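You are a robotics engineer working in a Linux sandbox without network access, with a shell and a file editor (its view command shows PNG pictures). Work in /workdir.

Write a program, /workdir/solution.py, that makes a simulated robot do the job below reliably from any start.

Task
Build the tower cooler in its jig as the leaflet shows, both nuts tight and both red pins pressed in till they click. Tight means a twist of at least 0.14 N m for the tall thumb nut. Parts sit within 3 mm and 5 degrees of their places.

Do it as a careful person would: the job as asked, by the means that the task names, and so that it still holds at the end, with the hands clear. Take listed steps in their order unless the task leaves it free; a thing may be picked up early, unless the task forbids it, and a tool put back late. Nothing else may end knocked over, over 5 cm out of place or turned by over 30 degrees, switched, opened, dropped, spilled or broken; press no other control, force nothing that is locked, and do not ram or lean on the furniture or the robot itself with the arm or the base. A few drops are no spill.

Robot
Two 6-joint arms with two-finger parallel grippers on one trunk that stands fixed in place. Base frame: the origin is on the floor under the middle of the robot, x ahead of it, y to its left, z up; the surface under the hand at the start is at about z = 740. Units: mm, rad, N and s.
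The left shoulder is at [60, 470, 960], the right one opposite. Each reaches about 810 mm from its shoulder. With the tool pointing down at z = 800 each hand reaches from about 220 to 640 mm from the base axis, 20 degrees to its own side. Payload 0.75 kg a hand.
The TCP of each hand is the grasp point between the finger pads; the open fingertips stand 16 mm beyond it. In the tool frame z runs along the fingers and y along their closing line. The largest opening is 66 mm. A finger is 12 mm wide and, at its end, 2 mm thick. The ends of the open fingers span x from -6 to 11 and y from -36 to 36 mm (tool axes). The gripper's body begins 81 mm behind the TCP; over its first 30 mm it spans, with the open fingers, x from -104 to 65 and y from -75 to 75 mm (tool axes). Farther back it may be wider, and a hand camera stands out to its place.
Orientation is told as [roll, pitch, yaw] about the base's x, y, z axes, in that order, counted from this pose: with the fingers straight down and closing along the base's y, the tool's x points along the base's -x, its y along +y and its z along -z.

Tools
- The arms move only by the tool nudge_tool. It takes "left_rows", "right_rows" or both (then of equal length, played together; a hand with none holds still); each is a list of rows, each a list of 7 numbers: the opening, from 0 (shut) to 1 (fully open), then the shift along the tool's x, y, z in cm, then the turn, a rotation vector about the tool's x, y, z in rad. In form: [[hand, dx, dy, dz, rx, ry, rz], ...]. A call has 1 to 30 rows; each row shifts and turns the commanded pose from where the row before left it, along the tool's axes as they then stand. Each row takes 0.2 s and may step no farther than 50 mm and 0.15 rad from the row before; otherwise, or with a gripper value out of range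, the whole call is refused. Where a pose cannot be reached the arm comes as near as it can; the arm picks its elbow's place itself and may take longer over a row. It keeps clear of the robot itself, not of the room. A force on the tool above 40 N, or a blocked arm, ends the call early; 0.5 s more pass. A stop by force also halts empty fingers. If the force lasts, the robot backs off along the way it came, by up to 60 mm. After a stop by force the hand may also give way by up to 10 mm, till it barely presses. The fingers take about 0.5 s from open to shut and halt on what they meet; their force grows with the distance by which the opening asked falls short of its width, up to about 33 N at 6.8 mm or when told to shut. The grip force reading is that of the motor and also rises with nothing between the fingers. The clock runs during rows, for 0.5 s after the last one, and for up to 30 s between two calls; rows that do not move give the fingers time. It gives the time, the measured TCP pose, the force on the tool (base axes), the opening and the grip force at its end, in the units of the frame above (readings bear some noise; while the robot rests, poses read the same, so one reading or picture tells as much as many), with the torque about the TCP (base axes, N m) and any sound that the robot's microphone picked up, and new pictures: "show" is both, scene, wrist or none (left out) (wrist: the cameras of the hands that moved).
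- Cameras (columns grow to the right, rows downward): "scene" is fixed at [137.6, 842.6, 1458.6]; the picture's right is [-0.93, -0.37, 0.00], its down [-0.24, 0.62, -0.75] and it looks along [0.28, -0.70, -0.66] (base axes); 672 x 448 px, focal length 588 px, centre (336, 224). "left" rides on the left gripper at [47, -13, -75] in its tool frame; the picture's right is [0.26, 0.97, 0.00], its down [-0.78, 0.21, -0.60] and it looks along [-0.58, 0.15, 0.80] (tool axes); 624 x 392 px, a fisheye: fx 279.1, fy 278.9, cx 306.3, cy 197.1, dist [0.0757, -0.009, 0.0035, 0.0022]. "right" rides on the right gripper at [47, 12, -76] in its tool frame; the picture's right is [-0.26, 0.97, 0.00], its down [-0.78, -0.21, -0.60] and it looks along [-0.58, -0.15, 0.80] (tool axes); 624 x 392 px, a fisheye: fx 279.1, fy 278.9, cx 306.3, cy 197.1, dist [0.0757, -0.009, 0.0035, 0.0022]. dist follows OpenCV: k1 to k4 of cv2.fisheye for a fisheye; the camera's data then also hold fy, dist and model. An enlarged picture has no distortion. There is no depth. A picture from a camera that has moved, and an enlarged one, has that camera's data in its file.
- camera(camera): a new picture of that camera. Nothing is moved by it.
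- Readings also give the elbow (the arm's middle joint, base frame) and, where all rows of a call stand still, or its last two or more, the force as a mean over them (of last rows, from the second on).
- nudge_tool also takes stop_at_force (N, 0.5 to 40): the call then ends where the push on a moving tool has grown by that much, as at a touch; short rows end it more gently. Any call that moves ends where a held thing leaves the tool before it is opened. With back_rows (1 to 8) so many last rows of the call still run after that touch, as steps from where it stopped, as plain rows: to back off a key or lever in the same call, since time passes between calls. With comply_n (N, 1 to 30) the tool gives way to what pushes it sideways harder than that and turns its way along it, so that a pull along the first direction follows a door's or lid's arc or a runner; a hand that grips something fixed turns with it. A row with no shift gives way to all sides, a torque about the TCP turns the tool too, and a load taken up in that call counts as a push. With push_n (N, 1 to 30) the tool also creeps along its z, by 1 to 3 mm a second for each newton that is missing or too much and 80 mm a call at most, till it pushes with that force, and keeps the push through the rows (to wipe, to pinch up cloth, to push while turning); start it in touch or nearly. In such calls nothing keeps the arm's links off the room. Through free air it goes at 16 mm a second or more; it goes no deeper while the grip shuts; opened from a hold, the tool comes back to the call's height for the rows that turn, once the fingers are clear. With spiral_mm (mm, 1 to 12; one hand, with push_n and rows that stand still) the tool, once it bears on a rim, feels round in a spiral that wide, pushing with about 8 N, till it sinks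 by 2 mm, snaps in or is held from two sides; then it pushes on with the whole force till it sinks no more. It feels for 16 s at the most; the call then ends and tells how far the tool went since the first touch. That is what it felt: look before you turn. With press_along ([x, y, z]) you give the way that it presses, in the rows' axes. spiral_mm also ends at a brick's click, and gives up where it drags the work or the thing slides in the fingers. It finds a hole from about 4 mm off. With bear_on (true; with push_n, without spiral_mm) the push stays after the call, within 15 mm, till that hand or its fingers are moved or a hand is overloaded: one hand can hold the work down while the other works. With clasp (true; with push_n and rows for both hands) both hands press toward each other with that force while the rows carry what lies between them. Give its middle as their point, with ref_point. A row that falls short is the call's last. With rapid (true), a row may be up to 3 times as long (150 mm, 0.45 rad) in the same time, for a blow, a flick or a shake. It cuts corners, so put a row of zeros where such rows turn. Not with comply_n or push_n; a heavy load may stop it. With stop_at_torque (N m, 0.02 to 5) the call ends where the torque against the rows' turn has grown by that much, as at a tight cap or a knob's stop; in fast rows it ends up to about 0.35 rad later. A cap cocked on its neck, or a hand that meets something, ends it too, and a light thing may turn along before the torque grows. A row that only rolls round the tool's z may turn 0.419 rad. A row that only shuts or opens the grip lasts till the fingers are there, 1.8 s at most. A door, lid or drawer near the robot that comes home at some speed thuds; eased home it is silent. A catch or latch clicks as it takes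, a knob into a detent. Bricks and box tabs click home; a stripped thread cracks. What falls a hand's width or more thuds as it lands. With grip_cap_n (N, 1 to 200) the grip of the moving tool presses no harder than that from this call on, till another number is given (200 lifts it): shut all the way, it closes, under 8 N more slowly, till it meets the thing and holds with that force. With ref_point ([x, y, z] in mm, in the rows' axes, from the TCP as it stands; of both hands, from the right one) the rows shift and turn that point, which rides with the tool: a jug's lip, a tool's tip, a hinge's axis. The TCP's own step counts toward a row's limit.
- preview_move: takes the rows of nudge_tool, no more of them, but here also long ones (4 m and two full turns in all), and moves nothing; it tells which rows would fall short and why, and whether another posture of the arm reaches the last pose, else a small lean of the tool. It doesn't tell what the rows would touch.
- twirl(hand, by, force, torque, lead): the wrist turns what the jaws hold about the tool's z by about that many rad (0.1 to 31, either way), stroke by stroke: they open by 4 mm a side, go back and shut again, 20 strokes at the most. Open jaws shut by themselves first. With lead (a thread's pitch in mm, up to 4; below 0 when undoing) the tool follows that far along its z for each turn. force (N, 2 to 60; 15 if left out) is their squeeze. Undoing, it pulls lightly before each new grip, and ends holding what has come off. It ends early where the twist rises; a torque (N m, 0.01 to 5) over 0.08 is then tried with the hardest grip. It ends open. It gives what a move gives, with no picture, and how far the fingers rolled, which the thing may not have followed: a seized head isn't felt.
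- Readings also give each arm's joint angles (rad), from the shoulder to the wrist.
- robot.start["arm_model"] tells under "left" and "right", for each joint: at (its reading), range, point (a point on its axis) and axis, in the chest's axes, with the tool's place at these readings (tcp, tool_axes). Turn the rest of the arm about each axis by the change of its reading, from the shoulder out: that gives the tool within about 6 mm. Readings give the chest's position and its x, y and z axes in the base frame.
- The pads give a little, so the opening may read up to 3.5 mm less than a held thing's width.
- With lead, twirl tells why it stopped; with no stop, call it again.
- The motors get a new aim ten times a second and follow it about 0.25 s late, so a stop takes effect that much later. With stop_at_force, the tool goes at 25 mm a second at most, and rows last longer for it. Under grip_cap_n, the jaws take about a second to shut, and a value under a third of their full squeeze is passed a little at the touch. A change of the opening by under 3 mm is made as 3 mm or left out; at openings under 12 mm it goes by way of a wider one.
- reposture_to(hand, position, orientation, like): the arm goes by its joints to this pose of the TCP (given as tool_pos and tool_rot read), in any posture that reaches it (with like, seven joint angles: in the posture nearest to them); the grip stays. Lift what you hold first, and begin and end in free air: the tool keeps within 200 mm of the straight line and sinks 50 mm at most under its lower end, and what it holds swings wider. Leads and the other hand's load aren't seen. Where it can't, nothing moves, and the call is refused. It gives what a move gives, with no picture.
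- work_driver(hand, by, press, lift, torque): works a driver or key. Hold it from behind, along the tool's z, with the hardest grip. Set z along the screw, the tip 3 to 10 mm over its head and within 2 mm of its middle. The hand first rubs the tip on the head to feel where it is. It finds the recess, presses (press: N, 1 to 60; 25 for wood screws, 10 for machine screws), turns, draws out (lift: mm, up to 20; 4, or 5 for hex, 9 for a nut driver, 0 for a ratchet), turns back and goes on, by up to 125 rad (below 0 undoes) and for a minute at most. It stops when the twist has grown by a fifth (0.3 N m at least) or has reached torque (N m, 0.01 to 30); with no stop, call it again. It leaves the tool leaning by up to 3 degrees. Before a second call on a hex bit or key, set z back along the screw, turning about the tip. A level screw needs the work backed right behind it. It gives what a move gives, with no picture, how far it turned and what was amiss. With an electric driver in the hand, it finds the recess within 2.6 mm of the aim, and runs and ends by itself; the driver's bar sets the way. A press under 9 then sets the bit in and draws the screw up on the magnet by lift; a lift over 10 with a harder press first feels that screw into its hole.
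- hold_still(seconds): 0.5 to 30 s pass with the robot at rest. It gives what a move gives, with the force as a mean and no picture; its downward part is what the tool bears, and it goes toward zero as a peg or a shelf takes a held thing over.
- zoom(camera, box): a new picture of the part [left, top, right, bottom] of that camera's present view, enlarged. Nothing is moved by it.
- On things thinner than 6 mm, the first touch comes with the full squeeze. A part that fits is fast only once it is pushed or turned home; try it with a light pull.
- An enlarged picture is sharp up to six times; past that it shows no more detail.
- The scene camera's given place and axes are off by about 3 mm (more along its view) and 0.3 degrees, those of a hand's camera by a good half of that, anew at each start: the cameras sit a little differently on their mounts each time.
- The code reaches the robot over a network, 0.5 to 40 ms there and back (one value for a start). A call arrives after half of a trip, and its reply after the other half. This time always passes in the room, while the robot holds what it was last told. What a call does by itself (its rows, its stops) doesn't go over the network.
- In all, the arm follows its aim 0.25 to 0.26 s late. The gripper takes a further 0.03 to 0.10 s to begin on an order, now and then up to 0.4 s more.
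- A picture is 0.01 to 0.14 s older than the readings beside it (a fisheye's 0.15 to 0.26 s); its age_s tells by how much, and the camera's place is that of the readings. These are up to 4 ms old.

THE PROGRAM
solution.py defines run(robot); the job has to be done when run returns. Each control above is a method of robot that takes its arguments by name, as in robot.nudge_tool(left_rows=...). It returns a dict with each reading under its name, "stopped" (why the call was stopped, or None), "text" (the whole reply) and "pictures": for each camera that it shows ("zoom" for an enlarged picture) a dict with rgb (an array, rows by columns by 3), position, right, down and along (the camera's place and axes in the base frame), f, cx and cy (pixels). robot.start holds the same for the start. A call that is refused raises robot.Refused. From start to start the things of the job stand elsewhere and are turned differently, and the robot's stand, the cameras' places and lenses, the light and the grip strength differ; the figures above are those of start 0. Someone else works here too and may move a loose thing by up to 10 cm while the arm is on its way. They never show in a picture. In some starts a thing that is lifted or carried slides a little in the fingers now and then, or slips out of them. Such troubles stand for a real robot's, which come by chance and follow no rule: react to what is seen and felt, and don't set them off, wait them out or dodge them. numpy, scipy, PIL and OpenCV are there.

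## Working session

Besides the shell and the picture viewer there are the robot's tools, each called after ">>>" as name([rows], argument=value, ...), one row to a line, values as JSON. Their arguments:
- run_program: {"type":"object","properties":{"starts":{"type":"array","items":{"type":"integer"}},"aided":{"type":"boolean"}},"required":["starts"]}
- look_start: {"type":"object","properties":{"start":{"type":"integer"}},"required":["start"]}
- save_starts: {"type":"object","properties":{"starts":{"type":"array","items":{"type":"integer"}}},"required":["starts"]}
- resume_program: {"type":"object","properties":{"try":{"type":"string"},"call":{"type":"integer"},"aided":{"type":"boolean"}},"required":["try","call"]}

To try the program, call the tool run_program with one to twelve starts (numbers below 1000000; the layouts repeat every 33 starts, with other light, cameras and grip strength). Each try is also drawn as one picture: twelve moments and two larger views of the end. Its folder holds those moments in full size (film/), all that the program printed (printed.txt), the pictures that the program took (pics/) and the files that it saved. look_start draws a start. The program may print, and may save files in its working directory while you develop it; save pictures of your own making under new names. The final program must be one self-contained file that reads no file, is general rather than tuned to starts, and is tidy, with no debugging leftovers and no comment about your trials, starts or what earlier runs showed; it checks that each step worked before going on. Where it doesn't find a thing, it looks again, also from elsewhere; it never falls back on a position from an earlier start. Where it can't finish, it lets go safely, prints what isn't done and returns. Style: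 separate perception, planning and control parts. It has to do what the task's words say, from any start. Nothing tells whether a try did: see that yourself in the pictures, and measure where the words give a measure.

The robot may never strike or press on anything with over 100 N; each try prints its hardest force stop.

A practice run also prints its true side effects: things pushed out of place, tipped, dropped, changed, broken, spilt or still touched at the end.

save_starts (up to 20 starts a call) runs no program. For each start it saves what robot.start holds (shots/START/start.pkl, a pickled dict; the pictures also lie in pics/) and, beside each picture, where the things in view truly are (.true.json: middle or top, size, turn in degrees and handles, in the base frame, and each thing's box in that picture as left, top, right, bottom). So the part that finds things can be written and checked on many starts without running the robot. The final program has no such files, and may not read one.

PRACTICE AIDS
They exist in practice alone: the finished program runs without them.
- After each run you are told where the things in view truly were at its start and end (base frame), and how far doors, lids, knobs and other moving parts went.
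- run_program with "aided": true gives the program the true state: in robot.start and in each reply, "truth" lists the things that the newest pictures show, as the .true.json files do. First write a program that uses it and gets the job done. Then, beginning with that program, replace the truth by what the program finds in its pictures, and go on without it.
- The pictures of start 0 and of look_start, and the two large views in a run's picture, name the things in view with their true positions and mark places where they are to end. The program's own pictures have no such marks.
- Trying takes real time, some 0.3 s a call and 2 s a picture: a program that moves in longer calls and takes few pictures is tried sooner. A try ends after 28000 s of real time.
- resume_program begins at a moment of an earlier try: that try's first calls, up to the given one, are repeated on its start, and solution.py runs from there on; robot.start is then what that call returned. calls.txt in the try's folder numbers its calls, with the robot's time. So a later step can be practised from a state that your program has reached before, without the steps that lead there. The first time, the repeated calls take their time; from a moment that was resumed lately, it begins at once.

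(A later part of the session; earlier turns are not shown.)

```bash
cd /workdir; cat src/e_x_find.py src/e_y_tower.py
```

```text
# =====================================================================================
# Perception: finding things whose place is not known
# =====================================================================================

class Colours:
    """Sorts a view's pixels by comparing them with the blue of the bare table."""

    def __init__(self, view):
        r, g, b = np.moveaxis(np.log(cv2.GaussianBlur(view.rgb.astype(np.float32), (0, 0), 1.1) + 10), 2, 0)
        blue, green = b - r, g - r
        bluish = (green > 0.25 * blue) & (green < 0.9 * blue + 0.03)
        likely = bluish & (blue > 0.17) & (b > np.log(70))
        hue, light = (np.median(blue[likely]), np.median(b[likely])) if likely.mean() > 0.02 else (0.45, np.log(160))
        self.light = np.maximum(r, b) - light
        self.warmth = -blue
        self.red = (green < -0.45) & (b - g > 0.4 * green)
        self.tab = (blue > hue + 0.4) & (b - g > 0.36) & (self.light > -0.9)
        self.bare = bluish & (blue > 0.36 * hue) & (self.light > -1.25) & ~self.tab
        self.dark = (self.light < -0.3) & ~self.bare
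        self.glare = r > np.log(255)
        self.white = 0.03 + 0.35 * (0.5 - hue)

    def suit(self, kind, at):
        """Whether the pixels have the colours of this kind of thing."""
        red, dark, warm = self.red[at].mean(), self.dark[at].mean(), (self.warmth[at] > self.white + 0.25).mean()
        if kind is PIN:
            return red > 0.35
        if kind is FAN:
            return dark > 0.2 and self.tab[at].mean() > 0.015
        if kind in (RACK, BLOCK, COVER):
            return dark > 0.35 and warm < (0.7 if kind is RACK else 0.4)
        if kind is COPPER_PACK:
            return warm > 0.5 and dark < 0.8
        if kind in (BASE, PIPE):
            return warm > 0.1 or self.glare[at].mean() > 0.3
        if kind is ALUMINIUM_PACK:
            return warm < 0.03 and dark < 0.4 and (self.warmth[at] > self.white + 0.1).mean() < 0.1
        return red < 0.2 and warm < 0.2 and dark < 0.6


def silhouette(view, shape, T, grow=0, mask=None):
    """The pixels that the shape covers; T is its pose in the camera's axes."""
    mask = np.zeros(view.rgb.shape[:2], np.uint8) if mask is None else mask
    for corners in shape.hulls:
        seen = carry(T, corners)
        if seen[:, 2].max() > 5:
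            outline = cv2.convexHull(np.clip(view.pixels(seen), -2e4, 2e4).round().astype(np.int32))
            cv2.fillConvexPoly(mask, outline, 1)
            if grow:
                cv2.polylines(mask, [outline], True, 1, 2 * grow)
    return mask


def swell(mask, pixels):
    return cv2.dilate(mask, cv2.getStructuringElement(cv2.MORPH_ELLIPSE, (2 * pixels + 1,) * 2))


class Finder:
    """Explains what is not bare table in a view by the shapes of the things that are missing."""

    def __init__(self, world, view):
        self.world, self.view, self.colours = world, view, Colours(view)
        self.fingers = np.zeros(view.rgb.shape[:2], np.uint8)
        for shape, T, _ in view.screens:
            silhouette(view, shape, T, 8, self.fingers)
        bare = cv2.morphologyEx(self.colours.bare.astype(np.uint8) & ~self.fingers, cv2.MORPH_OPEN, np.ones((9, 9)))
        _, labels, stats, _ = cv2.connectedComponentsWithStats(bare)
        self.open_table = bare & (stats[labels, cv2.CC_STAT_AREA] > 4000)
        self.table, self.tried = np.zeros_like(bare), []
        if self.open_table.any():
            cv2.fillConvexPoly(self.table, cv2.convexHull(cv2.findNonZero(self.open_table)), 1)

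    def explained(self, apart=None):
        mask = self.fingers.copy()
        for thing in self.world.things:
            if thing is not apart and (thing.parent is self.view.hand or not isinstance(thing.parent, Hand)):
                silhouette(self.view, thing.shape, self.world.expect(self.view, thing)[0], 4, mask)
        return mask

    def blobs(self, known):
        """Each unexplained patch: its pixels, its middle and the square of its width in mm."""
        view = self.view
        rest = (~self.colours.bare & (known == 0) & (self.table > 0)).astype(np.uint8)
        rest = cv2.morphologyEx(rest, cv2.MORPH_OPEN, np.ones((4, 4)))
        count, labels = cv2.connectedComponents(swell(rest, 3))
        found = []
        for label in range(1, count):
            uv = np.argwhere((labels == label) & (rest > 0))[:, ::-1]
            ray = np.r_[(uv.mean(0) - view.centre) / view.f, 1]
            away = norm(view.on_level(uv.mean(0), TABLE + 10) - view.at[:3, 3])
            area = len(uv) * (away / view.f) ** 2 / norm(ray) ** 3
            if area > 60 and away < 800:
                found.append((uv, area))
        return sorted(found, key=lambda blob: -blob[1])

    def judge(self, kind, T, fit, known):
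        """How well a fit does by its edges, by what it covers and by what lies around it."""
        view, colours = self.view, self.colours
        inside = silhouette(view, kind.shape, T)
        shown = (inside > 0) & (known == 0)
        if shown.sum() < max(0.5 * inside.sum(), 30) or view.inside(view.pixels(carry(T, kind.shape.cloud))).mean() < 0.8:
            return 0.0
        around = (swell(inside, 8) > swell(inside, 3)) & (known == 0) & (self.table > 0)
        filled = 1 - colours.bare[shown].mean()
        alone = colours.bare[around].mean() if around.any() else 0.0
        if not colours.suit(kind, shown):
            return 0.0
        return fit.score * min(1.0, filled / 0.7) ** 2 * min(1.0, 0.6 + 0.5 * alone)

    def slid(self, shape, rest, spot, yaw, reach):
        """Slide the shape, turned by yaw, over the table; `reach` counts in the shape's radii."""
        view = self.view
        size = shape.radius * view.f / max(carry(inv(view.at), spot)[2], 50)
        W = pose(rot_z(yaw), spot - rot_z(yaw) @ carry(rest, shape.middle)) @ rest
        _, at, normals, _ = edge_samples(view, shape, inv(view.at) @ W, count=90)
        if len(at) < 12:
            return -1.0, spot, yaw, W
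        slide, score = slide_match(view, at, normals, np.clip(reach * size, 6, 140), 2 if size < 45 else 4 if size < 120 else 8)
        moved = view.on_level(view.project(spot) + slide, spot[2])
        return score, moved, yaw, shift(*(moved - spot)) @ W

    def guesses(self, kind, rest, uv):
        """The most promising poses of the kind on the patch."""
        shape, upright = kind.shape, abs(rest[2, 2]) > 0.99
        turns = 1 if kind.round and upright else 24 // len(kind.twins) if upright else 24
        points = self.view.on_level(uv[::7], TABLE + carry(rest, shape.middle)[2])
        spot = (np.percentile(points, 10, axis=0) + np.percentile(points, 90, axis=0)) / 2
        reach = max(0.45, 0.5 * np.ptp(points, axis=0).max() / shape.radius - 0.5)
        coarse = [self.slid(shape, rest, spot, rad(15) * k, reach) for k in range(turns)]
        fine = [max((self.slid(shape, rest, at, yaw + rad(more), 0.15) for more in (-5, 0, 5)), key=lambda g: g[0])
                for _, at, yaw, _ in sorted(coarse, key=lambda g: -g[0])[:4]]
        fine.sort(key=lambda g: -g[0])
        return [W for score, _, _, W in fine[:3] if score > max(0.75 * fine[0][0], 0)]

    def best_on(self, uv, area, kinds, known, fallen):
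        """The best explanation of a patch: its merit, the kind, its guessed pose and the fit."""
        view, best = self.view, (0.0, None, None, None)
        patch = np.zeros(known.shape, bool)
        patch[uv[:, 1], uv[:, 0]] = True
        for kind in kinds:
            if not 0.12 < area / kind.shape.radius ** 2 < 8:
                continue
            for rest in kind.rests if fallen else kind.rests[:1]:
                for W in self.guesses(kind, rest, uv):
                    T = inv(view.at) @ W
                    doubt = self.world.camera_doubt(view, T) + on_table(W, 4, 8)
                    others = self.world.in_front(view, kind.shape, T)
                    fit = fit_edges(view, kind.shape, T, doubt, others, max(6, 0.15 * kind.shape.radius * view.f / T[2, 3]))
                    merit = self.judge(kind, fit.T, fit, known)
                    covered = silhouette(view, kind.shape, fit.T, 3)[patch].mean()
                    merit *= min(1.0, 0.45 + 0.7 * covered)
                    if merit > best[0]:
                        best = merit, kind, W, fit
        return best

    def search(self, wanted, fallen=False):
        """Go through the patches not yet tried, the largest first, and yield the best match of each."""
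        while wanted():
            self.world.aim_view(self.view)
            known = self.explained()
            fresh = [(uv, area) for uv, area in self.blobs(known) if not any(
                norm(uv.mean(0) - at) < 6 and 0.8 < area / size < 1.25 and set(wanted()) <= kinds
                for at, size, kinds in self.tried)]
            if not fresh:
                return
            uv, area = fresh[0]
            self.tried.append((uv.mean(0), area, set(wanted())))
            merit, kind, W, fit = self.best_on(uv, area, wanted(), known, fallen)
            if kind and merit > 0.15: debug('blob', uv.mean(0).round(), round(area), kind, round(merit, 2), round(fit.score, 2), W[:2, 3].round())
            if merit > (0.5 if kind in (JIG, *PLATES) else 0.33):
                yield merit, kind, W, fit

    def bareness(self, shape, W, apart=None):
        """How much of what the shape would cover shows bare table; None if too little of it would show."""
        self.world.aim_view(self.view)
        T = inv(self.view.at) @ W
        seen = carry(T, shape.cloud[::5])
        if seen[:, 2].min() < 30 or self.view.inside(self.view.pixels(seen)).mean() < 0.7:
            return None
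        inside = silhouette(self.view, shape, T) > 0
        shown = inside & (self.explained(apart) == 0)
        return self.colours.bare[shown].mean() if shown.sum() > max(0.5 * inside.sum(), 30) else None

    def rejoin(self, thing):
        """Find a known thing that a badly known camera shows far from where it is expected."""
        world, view = self.world, self.view
        world.things.remove(thing)
        fit = next((fit for *_, fit in self.search(lambda: [thing.kind])), None)
        world.things.append(thing)
        if fit:
            expected = world.expect(view, thing)[0]
            start = min((fit.T @ twin for twin in thing.kind.twins), key=lambda T: norm(gap(expected, T)[3:]))
            world.accept(view, thing, world.match(view, thing, start=start))
        return fit is not None


PIPE_IN_RACK = spread((0.7, 0.4, 0.2), (0.4, 1.2, 1.0))


def add_missing(world, finders, kinds, fallen=False):
    """Add the missing things of these kinds: clear matches at once, then the best of the doubtful ones."""
    def wanted():
        return [kind for kind in kinds if len(world.all(kind)) < kind.count]

    def add(finder, kind, W, fit):
        thing = world.put(Thing(kind, W), W, on_table(W, 50, 30))
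        world.accept(finder.view, thing, fit)
        if kind is RACK:
            for x in RACK_PLACES:
                world.put(Thing(PIPE, pose()), shift(x, 0, 4), PIPE_IN_RACK, thing)
        for other in finders:
            if other is not finder and other.bareness(kind.shape, thing.T, thing) is not None:
                world.observe(other.view, thing, 0.5)

    def stands(finder, kind, W):
        if kind not in wanted() or finder.bareness(kind.shape, W) is None:
            return False
        return all((other.bareness(kind.shape, W) or 0) < 0.8 for other in finders)

    doubtful = []
    while True:
        for finder in finders:
            for merit, *match in finder.search(wanted, fallen):
                if merit > 0.6:
                    add(finder, *match)
                else:
                    doubtful.append((merit, finder, *match))
        doubtful.sort(key=lambda entry: entry[0])
        while doubtful and not stands(*doubtful[-1][1:4]):
            doubtful.pop()
        if not doubtful:
            return
        add(*doubtful.pop()[1:])


def add_pipes_in_rack(world, finders):
    """Add the missing pipes that a view shows in the rack's free slots."""
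    for rack, x, finder in itertools.product(world.all(RACK), RACK_PLACES, finders):
        taken = [pipe.where()[:3, 3] for pipe in world.all(PIPE)]
        if len(taken) < PIPE.count and all(norm(place - carry(rack.T, (x, 0, 4))) > 15 for place in taken):
            pipe = world.put(Thing(PIPE, pose()), shift(x, 0, 4), PIPE_IN_RACK, rack)
            fit = world.observe(finder.view, pipe, 0.5)
            if fit.score < 0.5 or fit.samples < 100:
                world.forget(pipe)


class TableMap:
    """A chart of where the bare table has been seen, and where something else."""

    CELL, CORNER, SIZE = 5.0, np.array([100.0, -900.0]), (190, 360)

    def __init__(self):
        self.bare, self.seen, self.inland = np.zeros(self.SIZE, bool), np.zeros(self.SIZE, bool), np.zeros(self.SIZE)
        self.points = np.dstack([*(np.indices(self.SIZE) * self.CELL + self.CORNER[:, None, None]), np.full(self.SIZE, TABLE)])

    def add(self, finder):
        view = finder.view
        seen = carry(inv(view.at), self.points)
        uv = view.pixels(seen)
        shown = view.inside(uv) & (seen[..., 2] > 50) & (view.at[2, 3] - TABLE > 0.5 * np.linalg.norm(seen, axis=2))
        col, row = uv[shown].round().astype(int).T
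        self.bare[shown] |= finder.open_table[row, col] > 0
        self.seen[shown] |= finder.fingers[row, col] == 0
        self.find_rim()

    def find_rim(self):
        """Work out for each cell how far it lies inside the table's rim."""
        top = np.zeros(self.SIZE, np.uint8)
        bare = cv2.morphologyEx(self.bare.astype(np.uint8), cv2.MORPH_OPEN, np.ones((7, 7)))
        if bare.any():
            cv2.fillConvexPoly(top, cv2.convexHull(cv2.findNonZero(bare)), 1)
        self.inland = cv2.distanceTransform(top, cv2.DIST_L2, 3) * self.CELL

    def cells(self, points):
        return tuple(np.clip(((points[..., :2] - self.CORNER) / self.CELL).round().astype(int), 0, np.array(self.SIZE) - 1).T)

    def carries(self, points):
        """Whether the points lie well inside the table's rim."""
        return self.inland[self.cells(points)].min() > 14

    def leaflet(self):
        """The pose of a wide board's foot, with bare table before and beside it, or None."""
        chart = (self.bare * 1.0 - (self.seen & ~self.bare)).astype(np.float32)
        x, y = np.indices((61, 121)) * self.CELL - np.array([150.0, 300.0])[:, None, None]
        best = 0.0, None
        for yaw in rad(np.arange(-30, 31, 1.5)):
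            behind, beside = x * np.cos(yaw) + y * np.sin(yaw), np.abs(y * np.cos(yaw) - x * np.sin(yaw))
            board = (behind > 0) & (behind < 50) & (beside < 211)
            mask = (((behind > -30) & (behind < 25) & (beside < 250) & ~board) * 1.0 - board).astype(np.float32)
            score = cv2.filter2D(chart, -1, mask, borderType=cv2.BORDER_CONSTANT) / np.abs(mask).sum()
            cell = np.unravel_index(score.argmax(), self.SIZE)
            if score[cell] > best[0]:
                best = score[cell], pose(rot_z(yaw), self.points[cell])
        debug('leaflet', best[0])
        return best[1] if best[0] > 0.7 else None


# =====================================================================================
# Perception: the tower so far, and the part in the hand
# =====================================================================================

class Tower:
    """The jig and the parts that have been put into it, by their seats."""

    def __init__(self, world):
        self.world, self.jig, self.parts = world, world.all(JIG)[0], {}

    def enter(self, seat, thing, target):
        """Note that the thing has been let go at this twin of the seat's pose."""
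        self.parts[seat], thing.home = thing, seat.home @ inv(seat.T) @ target
        self.world.put(thing, shift(z=seat.travel) @ thing.home, spread(0.6, 1.0), self.jig)

    def see(self, view, apart=None):
        """Fit the jig together with all that is built in it."""
        whole, parts = Shape().add(JIG.shape, pose()), [thing for thing in self.parts.values() if thing is not apart]
        for thing in parts:
            whole.add(thing.shape, thing.T)
        fit = self.world.observe(view, self.jig, 0.3, shape=whole.done(1000), apart=parts)
        debug("jig fit", round(fit.score, 2), fit.samples, self.jig.T[:3, 3])

    def bias(self, view, seat):
        """How far the parts that guide into the seat stand off their places, at its mouth."""
        shifts = []
        for guide in (thing for thing in self.parts.values() if thing.kind is seat.guide):
            self.world.loosen(guide, spread(0.1, (0.1, 0.4, 0.2)) if guide.kind is PIPE else spread((0.3, 0.3, 0.1), 0.2))
            fit = self.world.observe(view, guide, 0.5)
            shifts.append(carry(guide.T @ inv(guide.home), seat.mouth) - seat.mouth)
            debug("  guide", round(fit.score, 2), fit.samples, shifts[-1])
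        return np.clip(np.mean(shifts or [np.zeros(3)], axis=0), -1.5, 1.5) * (1, 1, 0)

    def locate(self, view, seat, heights):
        """Fit the seat's part at the best of these heights over its home; gives whether it is seen there."""
        world, thing = self.world, self.parts[seat]
        doubt = spread((0.6, 0.6, 1.2), 1.0) if len(heights) == 1 else spread((1, 1, 2), 3)

        def score(height):
            return world.match(view, world.put(thing, shift(z=height) @ thing.home, doubt, self.jig)).score

        self.see(view, thing)
        world.put(thing, shift(z=max(heights, key=score)) @ thing.home, doubt, self.jig)
        fit = world.observe(view, thing, 0.42)
        debug("seated fit", round(fit.score, 2), fit.samples, show(gap(thing.home, thing.T)))
        debug_view(world, view, "seated")
        return fit.score >= 0.42

    def sits(self, seat, height=0.0):
        """Whether the seat's part is at this height over its home."""
        thing = self.parts[seat]
        off = gap(shift(z=height) @ thing.home, thing.T)
        return norm(off[:2]) < 2.5 and -3.5 < off[2] < 2.5 and norm(off[3:]) < rad(4)


def play_in_grip(thing, shift_mm, turn_deg):
    """The covariance of a held part from its play about the pads, told in the tool's axes."""
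    axes = adjoint(inv(thing.T) @ shift(z=FINGER_TIP - 5))
    return axes @ spread(np.array(shift_mm), np.array(turn_deg)) @ axes.T


def see_load(world, view, thing):
    """Fit the held part, which may have slid or swung in the fingers."""
    world.loosen(thing, play_in_grip(thing, (0.7, 0.1, 0.7), (0.4, 1.5, 0.4)))
    before = thing.T
    fit = world.match(view, thing)
    if fit.score < 0.5:
        world.loosen(thing, play_in_grip(thing, (3, 0.3, 3), (1, 9, 2)))
        pad = shift(z=FINGER_TIP - 5)
        starts = [inv(view.hand.mount.T) @ pad @ pose(rot_y(rad(a))) @ inv(pad) @ thing.T for a in range(-24, 25, 4)]
        fits = [fit, world.match(view, thing)] + [world.match(view, thing, start=T) for T in starts]
        fit = max(fits, key=lambda f: f.score)
    if fit.score > 0.3:
        world.accept(view, thing, fit)
    debug("load fit", round(fit.score, 2), fit.samples, show(gap(inv(before), inv(thing.T))))
```

```bash
cd /workdir; cat src/f_plan.py
```

```text
# =====================================================================================
# Planning: room, viewpoints, routes and grips
# =====================================================================================

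class Mishap(Exception):
    """A step went otherwise than planned; it may work when tried again."""


ROLLS = np.array([pose(rot_z(a)) for a in rad(np.arange(0, 360, 5))])
TRUNK = Shape().box((0, 177), 600, (TABLE, 845)).box((0, 140), (380, 560), (845, 960)).box((0, 140), (-560, -380), (845, 960)).done(50)
HAND_CLOUD = palm_shape().add(FINGERS[0], shift(y=FULL_OPENING / 2)).add(FINGERS[1], shift(y=-FULL_OPENING / 2)).done(16).cloud


def lean_of(T):
    return np.arccos(np.clip(-T[..., 2, 2], -1, 1))


class Room:
    """The space that the things leave free as they stand now, above the given floor."""

    def __init__(self, world, apart=(), floor=TABLE, spare=2.0, more=()):
        self.clouds = [carry(thing.where(), thing.shape.cloud) for thing in world.things
                       if thing not in apart and not isinstance(thing.parent, Hand)] + list(more)
        self.lows, self.highs = (np.reshape([limit(cloud, 0) for cloud in self.clouds], (-1, 3)) for limit in (np.min, np.max))
        self.floor, self.spare = floor, spare

    def distance(self, shape, W, limit, floor_spare=0.0):
        corners = carry(W, shape.corners)
        low, high = corners.min(0), corners.max(0)
        least = min(limit, low[2] - self.floor + floor_spare)
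        for index in np.flatnonzero((self.lows < high + limit).all(1) & (self.highs > low - limit).all(1)):
            cloud = self.clouds[index]
            cloud = cloud[((cloud > low - limit) & (cloud < high + limit)).all(1)]
            if len(cloud) and least > -3:
                least = min(least, shape.distance(carry(inv(W), cloud), max(least, 0.1)))
        return least

    def clearance(self, chain, q, opening, limit=8.0, load=None):
        """The room round the arm; the farther a link is from the fingers, the more it needs."""
        forearm, T, _, _ = chain.links(q)
        bodies = [(shape, T @ U, 0.0, 3.0) for shape, U in fingers_at(opening)]
        bodies += [(PALM, T, self.spare, 0.0), (FOREARM, forearm, 10.0, 0.0)]
        limit = TRUNK.distance(carry(chain.pose(q - chain.offset.value), HAND_CLOUD), limit + 2) - 2
        if load is not None:
            bodies.append((load.shape, T @ load.T, 0.0, 0.0))
            limit = TRUNK.distance(carry(T @ load.T, load.shape.corners), limit)
        for shape, W, spare, floor_spare in bodies:
            limit = min(limit, self.distance(shape, W, limit + spare, floor_spare) - spare)
            if limit < -2:
                break
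        return limit


def viewpoint(room, hand, point, distance, unlike=()):
    """Joint angles at which the camera looks down on the point, otherwise than from the given tool poses."""
    chain, eye, slant = hand.chain, hand.mount.T[:3, 3], rad(14)
    back = np.arctan2(*(chain.shoulder - point)[1::-1])
    ways = [(0.0, 0.0)] + list(itertools.product(rad([14, 27, 40, 52]), back + rad([0, 45, -45, 100, -100, 180])))
    turns = np.array([rot_z(side) @ rot_y(tilt) @ rot_z(roll) @ POINTING_DOWN @ rot_y(slant)
                      for tilt, side in ways for roll in rad(np.arange(0, 360, 24))])
    poses = np.array([pose(R, point - R @ (eye + distance * rot_y(-slant)[:, 2])) for R in turns])
    angles, rays = chain.joints(poses), turns @ rot_y(-slant)[:, 2]
    cost = chain.strain(poses) + (np.arccos(np.clip(-rays[:, 2], -1, 1)) / 0.4) ** 2
    cost += 0.4 * np.abs(angles - hand.joints()).max(1)
    for T in unlike:
        cost += 3 * np.exp(np.einsum("ijk,jk->i", turns, T[:3, :3]) - 3)
        cost += 2 * np.exp(-(np.linalg.norm(rays - T[:3, :3] @ rot_y(-slant)[:, 2], axis=1) / 0.25) ** 2)
    for index in np.argsort(cost)[:60]:
        if np.isfinite(cost[index]) and room.clearance(chain, angles[index], FULL_OPENING, 25) > 20:
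            return angles[index]
    return None


def between(chain, a, b, pitch=12.0):
    """Joint angles from a to b, b included, in small steps of the tool."""
    travel = norm(chain.pose(a)[:3, 3] - chain.pose(b)[:3, 3]) + 150 * np.abs(b - a).max()
    return list(np.linspace(a, b, int(travel / pitch) + 2)[1:])


def straight(chain, A, B, pitch=5.0):
    """Joint angles along the tool's straight line from A to B, B included."""
    change = gap(A, B)
    count = int((norm(change[:3]) + 150 * norm(change[3:])) / pitch) + 1
    return list(chain.joints(np.array([A @ step(change * t) for t in np.arange(1, count + 1) / count]), 602))


def route(room, hand, start, end, opening):
    """The lowest way between two postures that keeps clear of everything."""
    chain = hand.chain
    A, B = chain.pose(start), chain.pose(end)
    if norm(A[:3, 3] - B[:3, 3]) < 1 and np.abs(start - end).max() < 0.01:
        return [end]
    roomy = 14.0
    ends = [room.clearance(chain, q, opening, roomy, hand.load) for q in (start, end)]

    def free(path, widening):
        tools = np.array([chain.pose(q)[:3, 3] for q in [start] + path])
        run = np.cumsum(np.linalg.norm(np.diff(tools, axis=0), axis=1) + 60 * np.abs(np.diff([start] + path, axis=0)).max(1))
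        need = np.minimum(roomy, np.minimum(ends[0] + widening * run, ends[1] + widening * (run[-1] - run)) - 1.5)
        need = np.maximum(need, min(*ends, 3.5) - 1.5)
        order = np.argsort(np.arange(len(path)) * 0.618 % 1)
        return all(room.clearance(chain, path[i], opening, max(need[i], 0) + 0.5, hand.load) >= need[i] for i in order)

    def rise(T, level, backwards):
        way = -T[:3, 2] if backwards else UP
        return shift(*(way * max(level - T[2, 3], 0) / max(way[2], 0.5))) @ T

    lowest = min(A[2, 3], B[2, 3])
    levels = lowest + np.array([0, 25, 55, 90, 130, 175, 230, 300])
    for widening, level, backwards in itertools.product((0.08, 0.02, -0.03), levels, (False, True)):
        up, down = (straight(chain, T, rise(T, level, backwards), 10) for T in (A, B))
        path = up + between(chain, up[-1], down[-1]) + down[-2::-1] + [end]
        if free(path, widening):
            return path
    raise Mishap(f"no free way for the {hand.name} hand")


class Holds:
    """What it costs one hand to hold a kind of part at each of some poses, by each of its grips.

    The tool has to get to the given heights over the pose and `back` behind it. Reach is
    weighed at once; room is checked only for the holds that come into question."""

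    def __init__(self, room, hand, kind, poses, heights, back, gap_mm, lean_weight, grips=None):
        self.room, self.hand, self.heights, self.back, self.gap = room, hand, heights, back, gap_mm
        self.grips = kind.grips if grips is None else grips
        self.parts = np.array(poses)[:, None] @ kind.twins
        self.tools = self.parts[:, None] @ np.array([grip.T for grip in self.grips])[:, None]
        lean = lean_of(self.tools)
        self.cost = np.where(lean < rad(80), lean_weight * lean ** 2, np.inf)
        for cost, tools in zip(self.cost, self.tools):
            able = np.isfinite(cost)
            cost[able] += np.max([hand.chain.strain(T) for T in self.stations(tools[able])], axis=0)
        for T in hand.shunned:
            near = np.linalg.norm(self.tools[..., :3, 3] - T[:3, 3], axis=-1) < 70
            self.cost += 6 * near * np.exp(4 * (np.einsum("...jk,jk", self.tools[..., :3, :3], T[:3, :3]) - 3))
        self.checked = np.zeros(self.cost.shape, bool)

    def stations(self, T):
        return [shift(z=h) @ T for h in self.heights] + ([T @ shift(z=-self.back)] if self.back else [])

    def best(self):
        """The least cost for each pose and grip."""
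        return self.cost.min(2)

    def cheapest(self, extra=0.0):
        """The index of the best hold, with an extra cost for each pose; None if there is none."""
        while True:
            costs = self.best() + np.reshape(extra, (-1, 1))
            place, grip = np.unravel_index(costs.argmin(), costs.shape)
            if not np.isfinite(costs.min()):
                return None
            if self.confirm(place, grip):
                return self.choice(place, grip)

    def choice(self, place, grip):
        return place, grip, int(self.cost[place, grip].argmin())

    def confirm(self, place, grip):
        """Whether the best twin's cost already counts its room; if not, it does from now on."""
        index, chain = self.choice(place, grip), self.hand.chain
        if self.checked[index]:
            return True
        room, width = 5.0, self.grips[grip].width
        for T, opening in itertools.product(self.stations(self.tools[index]), (min(width + 2 * self.gap, FULL_OPENING), width - 2)):
            room = min(room, self.room.clearance(chain, chain.joints(T), opening, room)) if room > 0.8 else room
        self.cost[index] += ((5 - room) / 2.5) ** 2 if room > 0.8 else np.inf
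        self.checked[index] = True
        return False


class Transfer:
    """One hand's move of a part from one of the `take` poses to one of the `put` poses, in one grip."""

    def __init__(self, take, put):
        self.take, self.put, self.hand = take, put, take.hand
        self.liking = np.array([grip.cost for grip in take.grips])

    def costs(self):
        """The cost for each pair of poses and each grip."""
        return self.take.best()[:, None] + self.put.best()[None] + self.liking

    def confirm(self, source, target, grip):
        return self.take.confirm(source, grip) and self.put.confirm(target, grip)

    def plan(self, source, target, grip, cost):
        _, _, twin = index = self.take.choice(source, grip)
        part = self.take.parts[source, 0]
        chosen = self.take.grips[grip]
        return Move(self.hand, source, Grip(inv(part) @ self.take.tools[index], chosen.width, chosen.cost),
                    self.put.parts[target, 0], cost)


class Move:
    """Which hand takes which of the candidates in which grip, and where it puts it."""

    def __init__(self, hand, source, grip, target, cost):
        self.hand, self.source, self.grip, self.target, self.cost = hand, source, grip, target, cost


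def cheapest(transfers):
    """The best single move of any of the hands, or None."""
    while True:
        costs = np.array([transfer.costs() for transfer in transfers])
        which, *index = np.unravel_index(costs.argmin(), costs.shape)
        if not np.isfinite(costs.min()):
            return None
        if transfers[which].confirm(*index):
            return transfers[which].plan(*index, float(costs.min()))


def cheapest_relay(firsts, seconds):
    """The first of the best two moves that meet at a pose on the table, or None."""
    while True:
        there = np.array([transfer.costs() for transfer in firsts])
        onward = np.array([transfer.costs() for transfer in seconds])
        total = there.min((0, 1, 3)) + onward.min((0, 2, 3))
        spot = int(total.argmin())
        if not np.isfinite(total[spot]):
            return None
        one, source, grip = np.unravel_index(there[:, :, spot].argmin(), there[:, :, spot].shape)
        two, target, regrip = np.unravel_index(onward[:, spot].argmin(), onward[:, spot].shape)
        if firsts[one].confirm(source, spot, grip) and seconds[two].confirm(spot, target, regrip):
            return firsts[one].plan(source, spot, grip, float(total[spot]))


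class Planner:
    """Chooses how to get a part to its seat."""

    BACK_OFF, PICK_GAP, RELEASE_GAP = 55.0, 5.0, 3.0

    def __init__(self, world, table):
        self.world, self.table = world, table

    def taking(self, room, hand, kind, poses, lift=30.0):
        return Holds(room, hand, kind, poses, (0, lift), self.BACK_OFF, self.PICK_GAP, 2.0)

    def seating(self, room, hand, seat, target, grips=None):
        heights = seat.short, (seat.short + seat.entry) / 2, seat.entry + 25
        return Holds(room, hand, seat.kind, [target], heights, 0, self.RELEASE_GAP, 4.0, grips)

    def laying(self, room, hand, kind, poses, grips=None):
        return Holds(room, hand, kind, poses, (0, 30), 0, self.PICK_GAP, 2.0, grips)

    def free_spots(self, room, kind, near):
        """Yield points on the table that may have room for the kind, the nearest and roomiest first."""
        table, taken = self.table, np.ones(self.table.SIZE, np.uint8)
        for cloud in room.clouds:
            taken[table.cells(cloud)] = 0
        free = cv2.distanceTransform(cv2.erode(taken, np.ones((3, 3))), cv2.DIST_L2, 5) * table.CELL + table.CELL
        free = np.minimum(free, table.inland - 10)
        cost = np.linalg.norm(table.points[..., :2] - near[:2], axis=2) + 3 * np.maximum(kind.shape.radius + 30 - free, 0)
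        cost[free < kind.shape.radius / 2 + 12] = np.inf
        while np.isfinite(cost.min()):
            spot = table.points[np.unravel_index(cost.argmin(), cost.shape)]
            cost[np.linalg.norm(table.points - spot, axis=2) < 45] = np.inf
            yield spot

    def resting_poses(self, room, thing, near):
        """Where the thing could wait: a pipe in the rack, other parts at free spots, turned every way."""
        kind, poses = thing.kind, []
        if kind is PIPE:
            slots = [self.world.all(RACK)[0].T @ shift(x, 0, 4.5) for x in RACK_PLACES]
            others = [pipe.where()[:3, 3] for pipe in self.world.all(PIPE) if pipe is not thing]
            return [W for W in slots if all(norm(other - W[:3, 3]) > 15 for other in others)]
        rests = kind.rests[:2 if kind is NUT or thing.where()[2, 2] < -0.7 else 1]
        for spot, rest in ((spot, rest) for spot in self.free_spots(room, kind, near) for rest in rests):
            middle = carry(rest, kind.shape.middle) * (1, 1, 0)
            yaws = rad(np.arange(0, 360 / (len(kind.twins) if rest[2, 2] > 0.99 else 1), 22.5))
            turned = [pose(rot_z(yaw), spot - rot_z(yaw) @ middle) @ rest for yaw in yaws]
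            poses += [W for W in turned if room.distance(kind.shape, W, 9, 20) > 8 and self.table.carries(carry(W, kind.shape.corners))]
            if len(poses) > 80:
                break
        return poses

    def rescue(self, thing, seat, earlier):
        """If the thing can be taken now, but not once the earlier seats are filled, a move to where it can be."""
        world = self.world
        tower = [carry(world.all(JIG)[0].T @ other.home, other.kind.shape.cloud) for other in earlier]
        later = Room(world, [other for other in world.things if other.kind in PARTS], more=tower)
        if any(self.taking(later, hand, thing.kind, [thing.where()]).cheapest() for hand in world.hands):
            return None
        return self.moves(thing, seat, tower)[1]()

    def drag(self, thing):
        """For a thing that no grip reaches: a hand, its pose with the fingertips on the thing, and a shift along the table."""
        world, W = self.world, thing.where()
        room, best = Room(world, [thing], floor=TABLE - 5), (np.inf, None, None, None)
        for hand in world.hands:
            home = np.arctan2(*(hand.chain.shoulder - thing.middle())[1::-1])
            pulls = []
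            for way in home + rad(np.arange(-90, 91, 15)):
                ray = (rot_z(way)[:, 0] * length for length in range(10, 161, 10))
                pulls += list(itertools.takewhile(lambda pull: room.distance(thing.shape, shift(*pull) @ W, 4) > 2, ray))[2:]
            if not pulls:
                continue
            holds = self.taking(Room(world, [thing]), hand, thing.kind, [shift(*pull) @ W for pull in pulls])
            effort = np.linalg.norm(pulls, axis=1) / 30
            left = 20 + np.linalg.norm(thing.middle() + pulls - hand.chain.shoulder, axis=1) / 10
            hold = holds.cheapest(effort)
            for cost, pull in [(holds.cost[hold], pulls[hold[0]])] if hold else [(left.min(), pulls[left.argmin()])]:
                T = best_poke(Room(world, [thing]), hand, thing.top_spots(), (30 * UP, 0 * UP, pull / 2, pull), 52)[1]
                if T is not None and cost < best[0]:
                    best = cost, hand, T, pull
        return best[1:]

    def moves(self, thing, seat, tower=()):
        """The best direct move of the thing to its seat, and a function for the best first move of a relay.

        `tower` holds the clouds of what will have been built between the relay's two moves."""
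        world, kind = self.world, thing.kind
        room, later = Room(world, [thing]), Room(world, [thing], more=tower)
        takes = [self.taking(room, hand, kind, [thing.where()], 45.0 if thing.parent else 30.0) for hand in world.hands]
        seats = [self.seating(later, hand, seat, world.all(JIG)[0].T @ seat.T) for hand in world.hands]

        def by_relay():
            reaching = [take.hand for take in takes if np.isfinite(take.cost).any()]
            near = np.array([310.0, 0]) if len(reaching) != 1 else np.array([310.0, -40.0 * reaching[0].chain.side])
            poses = self.resting_poses(room, thing, near)
            return poses and cheapest_relay(
                [Transfer(take, self.laying(room, take.hand, kind, poses)) for take in takes],
                [Transfer(self.taking(later, put.hand, kind, poses), put) for put in seats]) or None

        return cheapest([Transfer(*pair) for pair in zip(takes, seats)]), by_relay

    def choose(self, things, seat):
        """One of the things, its next move (None if no grip reaches it), and whether that leads straight to the seat."""
        options = [(thing, *self.moves(thing, seat)) for thing in things]
        options.sort(key=lambda option: option[1].cost if option[1] else np.inf)
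        first, direct, _ = options[0]
        if direct is None or direct.cost > 9:
            for thing, _, by_relay in options:
                move = by_relay()
                if move and (direct is None or move.cost + 3 < direct.cost):
                    return thing, move, False
        return first, direct, True


def rolls_about(room, chain, axis, need):
    """The longest run of free tool poses that roll about the axis with the closing line nearly level."""
    tools = axis @ ROLLS
    angles, best = chain.joints(tools), []
    able = np.isfinite(chain.strain(tools)) & (np.abs(tools[:, 2, 1]) < np.sin(rad(10)))
    free = [ok and room.clearance(chain, q, NUT_HEAD + 5, 4) > need for ok, q in zip(able, angles)]
    for first in np.flatnonzero(free):
        run, after = [first], (first + 1) % len(ROLLS)
        while len(run) < 34 and free[after] and (angles[after, 5] - angles[run[-1], 5]) * chain.side > 0:
            run, after = run + [after], (after + 1) % len(ROLLS)
        best = max(best, run, key=len)
    return tools[best]


def best_stroke(world, nut, foot):
    """The hand and the tool's poses for a long roll that turns the nut, with as little lean as reach allows.

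    A deep grip well within reach is tried first, then ever tighter ones."""
    room, best = Room(world, [nut], spare=-1.5), (0.0, None, None)
    for height, reach, need, enough in ((25.5, 580, 2, 11), (29.5, 587, 2, 4), (29.5, 587, 1, 3), (30, 593, 1, 3), (31, 597, -0.5, 0)):
        for hand, side in itertools.product(world.hands, rad(np.arange(0, 360, 6))):
            axes = np.array([pose(rot_z(side) @ rot_y(lean) @ POINTING_DOWN, foot + height * UP) for lean in rad(np.arange(40))])
            axes = axes @ shift(z=4 - FINGER_TIP)
            within = np.flatnonzero(hand.chain.span(axes) < reach)
            if len(within) and (within[0] or not side):
                tools = rolls_about(room, hand.chain, axes[within[0]], need)
                merit = min(len(tools) - 1, 24) * (1 - 1.5 * lean_of(axes[within[0]]) ** 2 - 0.003 * within[0])
                if merit > best[0]:
                    best = merit, hand, tools
        if best[0] > enough:
            break
    debug("stroke", height, reach, need, best[0])
    return best[1:]


def best_poke(room, hand, points, shifts, most_lean):
    """The cost and the tool's pose with which the shut fingertips best bear on one of the points, with room for the shifts."""
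    ways = itertools.product(rad(np.arange(0, most_lean + 1, 4)), rad(np.arange(0, 360, 15)), rad(np.arange(0, 360, 45)))
    turns = np.array([pose(rot_z(side) @ rot_y(lean) @ POINTING_DOWN @ rot_z(roll)) for lean, side, roll in ways])
    turns[:, :3, 3] = (np.abs(turns[:, 2, :2]) @ (5.3, 2))[:, None] * UP - FINGER_TIP * turns[:, :3, 2]
    tools = np.concatenate([shift(*point) @ turns for point in points])
    cost = 6 * lean_of(tools) ** 2 + np.max([hand.chain.strain(shift(*by) @ tools) for by in shifts], axis=0)
    for index in np.argsort(cost)[:min(600, np.isfinite(cost).sum())]:
        if all(room.clearance(hand.chain, hand.chain.joints(shift(*by) @ tools[index]), 0, 4) > 3 for by in shifts[::-1]):
            return cost[index], tools[index]
    return np.inf, None
```

```bash
cd /workdir; cat src/g_arm.py src/h_scout.py
```

```text
# =====================================================================================
# Control: moving one arm and taking its pictures
# =====================================================================================

class Arm:
    """Drives one hand by rows.

    A soft joint trails its command by an amount that hangs on the way it last moved, its
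    `heading`. That amount is added to every command; `trim` learns what the model lacks."""

    STIFFNESS = np.array([100.0, 550, 450, 25, 70, 25])
    LEARNING = np.array([0.55, 0.35, 0.45, 0.5, 0.45, 0.5])

    def __init__(self, robot, world, hand):
        self.robot, self.world, self.hand, self.chain, self.name = robot, world, hand, hand.chain, hand.name
        self.opening, self.reply = FULL_OPENING, robot.start
        self.goal = self.turning_point = self.command = hand.reading
        self.heading, self.trim = np.ones(6), np.zeros((2, 6))
        self.parked, self.gripped = False, None

    def take(self, reply):
        self.reply = reply
        for hand in self.world.hands:
            hand.read(reply)
        self.world.moved(self.hand, self.hand.reading)
        return reply

    def holds(self):
        """Whether the shut fingers still stand as far apart as when they gripped."""
        return self.opening == 0 and self.gripped is not None and self.hand.width > max(self.gripped - 2.5, 1.5)

    def band(self, reading):
        """How far the command has to lead each joint to move it back, and to move it ahead."""
        _, T, axes, points = self.chain.links(reading)
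        weight = 1.6 + (points[2] - points[1] + T[:3, 3] - points[3]) @ np.cross(axes[1], UP) / 208
        return rad([[-0.12, -weight, -0.6, -0.1, -0.2, -0.15], [0.12, -0.12 * weight, -0.1, 0.1, 0.12, 0.15]]) + self.trim

    def trailing(self, reading):
        back, ahead = self.band(reading)
        return np.where(self.heading > 0, ahead, back)

    def command_for(self, reading):
        """The command that brings the joints on from the last goal to these readings."""
        travel = (reading - self.turning_point) * self.heading
        self.heading = np.where(travel < -rad(0.06), -self.heading, self.heading)
        self.turning_point = np.where((travel > 0) | (travel < -rad(0.06)), reading, self.turning_point)
        self.trim *= np.exp(-np.abs(reading - self.goal) * (3, 0.7, 1.5, 3, 3, 3))
        self.goal = reading
        return reading + self.trailing(reading)

    def reposture(self, reading):
        """Go by the joints to these readings; that also makes the commanded pose known again."""
        command = self.command_for(reading)
        T = self.chain.pose(command)
        turn = Rotation.from_matrix(T[:3, :3] @ POINTING_DOWN).as_euler("xyz")
        self.take(self.robot.reposture_to(hand=self.name, position=T[:3, 3].tolist(), orientation=turn.tolist(),
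                                          like=np.insert(command, 2, 0).tolist()))
        self.command = command

    def rows_to(self, commands):
        """Rows through the commands, split where a step would be too long."""
        rows, aim = [], self.chain.pose(self.command)
        for self.command in commands:
            start, end = aim, self.chain.pose(self.command)
            change = gap(start, end)
            longest = 0.148 if np.abs(change[:5]).max() > 1e-9 else 0.4
            parts = int(max(norm(change[:3]) / 49, norm(change[3:]) / longest)) + 1
            for part in range(1, parts + 1):
                row, aim = gap(aim, start @ step(change * part / parts)), start @ step(change * part / parts)
                rows.append([self.opening / FULL_OPENING, *(row[:3] / 10).tolist(), *row[3:].tolist()])
        return rows

    def play(self, rows, **options):
        """Play the rows. A stop that the options do not ask for, a pose out of reach or a lost load is a mishap."""
        load = self.hand.load if self.holds() else None
        for first in range(0, len(rows), 30):
            reply = self.take(self.robot.nudge_tool(**{self.name + "_rows": rows[first:first + 30]}, **options))
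            debug_arm(self)
            stop = reply["stopped"] or ("out of reach" if "out of reach" in reply["text"] else "")
            if stop or "push_n" in options:
                self.trim[:] = 0
                self.reposture(self.hand.reading)
            if load and (not self.holds() or "left the tool" in stop):
                self.gripped = None
                raise Mishap(f"the {load.kind} slipped out of the {self.name} hand")
            if stop and not ("stop_at_torque" in options and ("torque" in stop or "left the tool" in stop)):
                raise Mishap(f"the {self.name} arm was stopped: {stop}")
        return reply

    def send(self, commands):
        return self.play(self.rows_to(commands))

    def follow(self, path, speed=200.0, rest=0):
        """Move along true joint angles at this speed (mm/s), more slowly near both ends."""
        self.parked = False
        path = np.array([self.goal] + [q - self.hand.error() for q in path])
        tools = [self.chain.pose(q) for q in path]
        steps = [gap(A, B) for A, B in zip(tools, tools[1:])]
        run = np.r_[0, np.cumsum([max(norm(s[:3]), 300 * norm(s[3:])) + 1e-6 for s in steps])]
        pace = np.minimum(0.2 * speed, 14 + 0.6 * np.minimum(run, run[-1] - run))
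        time = np.r_[0, np.cumsum(np.diff(run) * 2 / (pace[1:] + pace[:-1]))]
        marks = np.linspace(0, time[-1], int(time[-1] + 0.8) + 1 + (time[-1] < 0.2))[1:]
        commands = [self.command_for(np.array([np.interp(mark, time, joint) for joint in path.T])) for mark in marks]
        return self.send(commands + commands[-1:] * rest)

    def planned(self):
        """The true joint angles that the arm was last sent to."""
        return self.goal + self.hand.error()

    def line(self, T, speed=100.0, rest=0):
        return self.follow(straight(self.chain, self.chain.pose(self.planned()), T), speed, rest)

    def travel(self, room, q, rest=1):
        opening = self.hand.width if self.hand.load else max(self.opening, self.hand.width)
        return self.follow(route(room, self.hand, self.planned(), q, opening), 200.0, rest)

    def force(self):
        return np.array(self.reply[self.name + "_force"])

    def ease(self, T, learn=True):
        """One short step to T, making up for part of what the last one fell short by; gives the upward force."""
        if learn:
            self.trim[(self.heading > 0).astype(int), np.arange(6)] += self.LEARNING * (self.goal - self.hand.reading)
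        self.send([self.command_for(self.chain.joints(T) - self.hand.error())])
        debug("  eased", self.hand.where()[:3, 3] - T[:3, 3], self.force()[2])
        return self.force()[2]

    def press(self, poses, forces):
        """Go through poses that the tool is about at, and push with these forces (base axes)."""
        commands = []
        for T, force in zip(poses, forces):
            self.goal = self.turning_point = self.chain.joints(T) - self.hand.error()
            torques = self.chain.slopes(self.goal)[:3].T @ (force @ T[:3, :3]) / 1000
            commands.append(self.goal + self.trailing(self.goal) + torques / self.STIFFNESS)
        return self.send(commands)

    def set_opening(self, opening, rows=1):
        self.opening, self.gripped = float(np.clip(opening, 0, FULL_OPENING)), None
        self.send([self.command] * rows)
        self.gripped = self.hand.width

    def poise(self, T):
        """Tell each joint the middle of its friction at T, where rolling and gripping do not make it creep."""
        self.goal = self.turning_point = self.chain.joints(T) - self.hand.error()
        self.trim[:] = 0
        self.poised, self.drift = self.goal + self.band(self.goal).mean(0), np.zeros(6)

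    def centre(self, T):
        """While poised, let the joints with little friction make up for part of the miss; gives that miss."""
        now, light = self.hand.where(), [0, 2, 3, 4]
        miss = carry(inv(now), carry(T, (0, 0, FINGER_TIP))) - (0, 0, FINGER_TIP)
        slopes = (adjoint(shift(z=-FINGER_TIP)) @ self.chain.slopes(self.hand.joints()))[:3, light]
        self.drift[light] = np.clip(self.drift[light] + 0.4 * np.linalg.pinv(slopes) @ miss, -rad(2), rad(2))
        debug("  centre", miss, np.degrees(self.drift), np.degrees(self.hand.reading - self.command))
        return norm(miss)

    def roll(self, opening, angle, **options):
        """While poised, set the opening and then roll to this angle; gives the reply."""
        aim = self.poised + self.drift + (0, 0, 0, 0, 0, self.chain.side * angle)
        start = np.r_[aim[:5], self.command[5]]
        rows = self.rows_to([start]) if (start != self.command).any() else []
        if opening != self.opening:
            self.opening = opening
            rows += self.rows_to([start])
        self.goal = self.turning_point = np.r_[self.goal[:5], aim[5]]
        parts = int(abs(aim[5] - start[5]) / 0.22) + 1 if options else 1
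        return self.play(rows + self.rows_to(np.linspace(start, aim, parts + 1)[1:]), **options)

    def twist(self):
        """The torque against a clockwise roll."""
        return -float(np.array(self.reply[self.name + "_torque"]) @ read_pose(self.reply, self.name)[:3, 2])

    def wipe(self, pull, push):
        """Keep pushing down with this force while the tool is shifted."""
        start, count = self.hand.where(), int(norm(pull) / 7) + 1
        commands = [self.command_for(self.chain.joints(shift(*(pull * k / count)) @ start) - self.hand.error()) for k in range(count + 1)]
        down = -UP @ self.chain.pose(self.command)[:3, :3]
        self.play(self.rows_to(commands[:1] * 4 + commands), push_n=push, press_along=down.tolist())

    def look(self, point, radius):
        """An enlarged picture of what lies within the radius of the point."""
        hand, lens = self.hand, self.hand.lens
        seen = carry(inv(hand.where() @ hand.mount.T), point)
        depth = max(seen[2], 0.4 * norm(seen))
        half = float(np.clip(radius * norm(seen) / depth ** 2, 0.17, 0.9))
        rays = np.clip(seen[:2] / depth, half - 2, 2 - half) + half * np.array([[-1, 0], [1, 0], [0, -0.3], [0, 0.3]])
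        K = np.array([[lens["f"], 0, lens["cx"]], [0, lens["fy"], lens["cy"]], [0, 0, 1.0]])
        uv = cv2.fisheye.distortPoints(rays[None], K, np.array(lens["dist"], float))[0]
        height, width = lens["rgb"].shape[:2]
        top = float(np.clip(uv[2, 1], 0, height - 12))
        box = [max(uv[0, 0], 0.0), top, min(uv[1, 0], width), np.clip(uv[3, 1], top + 12, height)]
        picture = self.robot.zoom(camera=self.name, box=[float(v) for v in box])["pictures"]["zoom"]
        view = View(picture, None)
        view.hand, view.reading = hand, self.chain.joints(camera_pose(picture) @ inv(hand.given_mount))
        view.screens = [(shape, inv(hand.mount.T) @ T, 2.0) for shape, T in fingers_at(hand.width)]
        hand.reading = view.reading
        self.world.aim_view(view)
        return view


# =====================================================================================
# Control: looking round the table
# =====================================================================================

class Stuck(Exception):
    """The job cannot be finished."""


class Scout:
    """Moves the cameras about, to calibrate them on the jig and to find what is missing."""

    def __init__(self, world, arms):
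        self.world, self.arms, self.table, self.charted = world, arms, TableMap(), False

    def room(self, apart=()):
        """Until the table is charted, all that may stand on it is kept clear of."""
        return Room(self.world, apart, TABLE if self.charted else TABLE + 125)

    def park(self, arm):
        side = arm.chain.side
        if not arm.parked:
            arm.opening = FULL_OPENING if arm.hand.width > 40 else arm.opening
            arm.travel(self.room(), arm.chain.joints(pose(rot_z(-side) @ POINTING_DOWN, (260, -470 * side, 1030))), 0)
            arm.parked = True

    def arm_of(self, hand):
        return self.arms[self.world.hands.index(hand)]

    def call(self, hand):
        """The hand's arm, with the other one out of its way."""
        for arm in self.arms:
            if arm.hand is not hand:
                self.park(arm)
        return self.arm_of(hand)

    def visit(self, hand, point, distance, radius, unlike=()):
        """A view of the point from about that far, or None if the hand cannot get one."""
        q = viewpoint(self.room(), hand, point, distance, unlike)
        if q is None:
            return None
        arm = self.call(hand)
        arm.opening = FULL_OPENING
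        arm.travel(self.room(), q)
        return arm.look(point, radius)

    def find_jig(self, hand):
        """Get the jig into a view of this hand, whose errors are not known yet."""
        world, side, earlier = self.world, -hand.chain.side, []
        for x, y in ((450, 0), (420, 60 * side), (480, 200 * side), (400, -120 * side), (500, 0)):
            point = world.all(JIG)[0].middle() if world.all(JIG) else np.array([x, y, TABLE])
            view = self.visit(hand, point, 340 if world.all(JIG) else 430, 170 if world.all(JIG) else 270, earlier)
            if view:
                earlier.append(hand.where())
                finder = Finder(world, view)
                if world.all(JIG) and finder.rejoin(world.all(JIG)[0]):
                    return earlier[-1:]
                if not world.all(JIG):
                    add_missing(world, [finder], [JIG])
                    if world.all(JIG):
                        return earlier[-1:]
        raise Stuck("the jig was not found")

    def calibrate(self, hand):
        """Look at the jig from several sides, which shows the errors of the joints and of the camera's mount."""
        earlier, good = self.find_jig(hand), 0
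        jig = self.world.all(JIG)[0]
        for _ in range(7):
            view = self.visit(hand, jig.middle(), 280, 120, earlier)
            if view and good < 3:
                earlier.append(hand.where())
                good += self.world.observe(view, jig, 0.55).score >= 0.55 or Finder(self.world, view).rejoin(jig)
                debug_view(self.world, view, "calibrate")
            if good == 3:
                return
        raise Stuck(f"the {hand.name} camera could not be calibrated")

    def stations(self, hand):
        """Points on the table from which a hand's half of it is seen."""
        middle, side = self.world.all(JIG)[0].T[:3, 3], -hand.chain.side
        return [middle + (x, side * y, 0) for x, y in ((-110, 130), (130, 130), (130, 400), (-110, 400))]

    def survey(self):
        world, finders = self.world, []
        for arm in self.arms:
            arm.reposture(arm.hand.reading)
        for hand in world.hands:
            self.calibrate(hand)
            views = [self.visit(hand, point, 390, 240) for point in self.stations(hand)]
            finders += [Finder(world, view) for view in views if view]
        self.chart(finders)
        for finder in finders: debug_view(world, finder.view, "survey")
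        for kind in (LEAFLET, RACK, BLOCK, *PARTS):
            self.seek(kind, kind.count, needed=kind not in (LEAFLET, BLOCK))
        self.charted = True

    def chart(self, finders):
        """Enter in the world what these views show; once work has begun, a part may also have fallen over."""
        world = self.world
        for finder in finders:
            world.aim_view(finder.view)
            self.table.add(finder)
        foot = None if world.all(LEAFLET) else self.table.leaflet()
        if foot is not None:
            world.put(Thing(LEAFLET, foot), foot, on_table(foot, 4, 1))
        add_missing(world, finders, [RACK])
        add_pipes_in_rack(world, finders)
        add_missing(world, finders, [BLOCK, *(kind for kind in PARTS if self.charted or kind is not PIPE)], self.charted)
        self.riddles = [finder.view.on_level(uv.mean(0), TABLE + 8) for finder in finders
                        for uv, area in finder.blobs(finder.explained()) if area > 150]

    def scan(self, view):
        """Check the loose things that the view shows, drop those that are gone, and add the missing."""
        world, finder = self.world, Finder(self.world, view)
        for thing in [thing for thing in world.things if thing.parent is None and thing.kind in PARTS]:
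            if finder.bareness(thing.shape, thing.T, thing) is not None:
                world.loosen(thing, on_table(thing.T, 1.5, 2, 0))
                fit = world.observe(view, thing, 0.45)
                if fit.score < 0.45 and (finder.bareness(thing.shape, thing.T, thing) or 0) > 0.45:
                    debug("gone", thing.kind, thing.T[:3, 3])
                    world.forget(thing)
        self.chart([finder])
        debug_view(world, view, "scan")

    def nearest_hand(self, point):
        return min(self.world.hands, key=lambda hand: norm(hand.chain.shoulder - point))

    def seek(self, kind, count, near=None, needed=True):
        """Look till that many things of the kind are known: near a point first, then everywhere."""
        world, riddles = self.world, []
        for point in self.riddles:
            if self.table.carries(point) and all(norm(point - other) > 90 for other in riddles):
                riddles.append(point)
        everywhere = [(point, 380, 235) for hand in world.hands for point in self.stations(hand)]
        spots = [(near, 300, 185)] * 2 if near is not None else [(point, 300, 150) for point in riddles[:6]]
        earlier = {}
        for point, distance, radius in spots + (everywhere * 2 if needed else everywhere[1::4]):
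            if len(world.all(kind)) >= count:
                return
            hand, before = self.nearest_hand(point), earlier.setdefault(tuple(point), [])
            view = self.visit(hand, point, distance, radius, before or [hand.where()])
            if view:
                before.append(hand.where())
                self.scan(view)
        if needed and len(world.all(kind)) < count:
            raise Stuck(f"a {kind} was not found")

    def find_again(self, thing):
        """Drop what is known of the thing, and look for it from its last place on."""
        if thing in self.world.things:
            self.world.forget(thing)
        self.seek(thing.kind, len(self.world.all(thing.kind)) + 1, thing.middle() * (1, 1, 0) + TABLE * UP)
```

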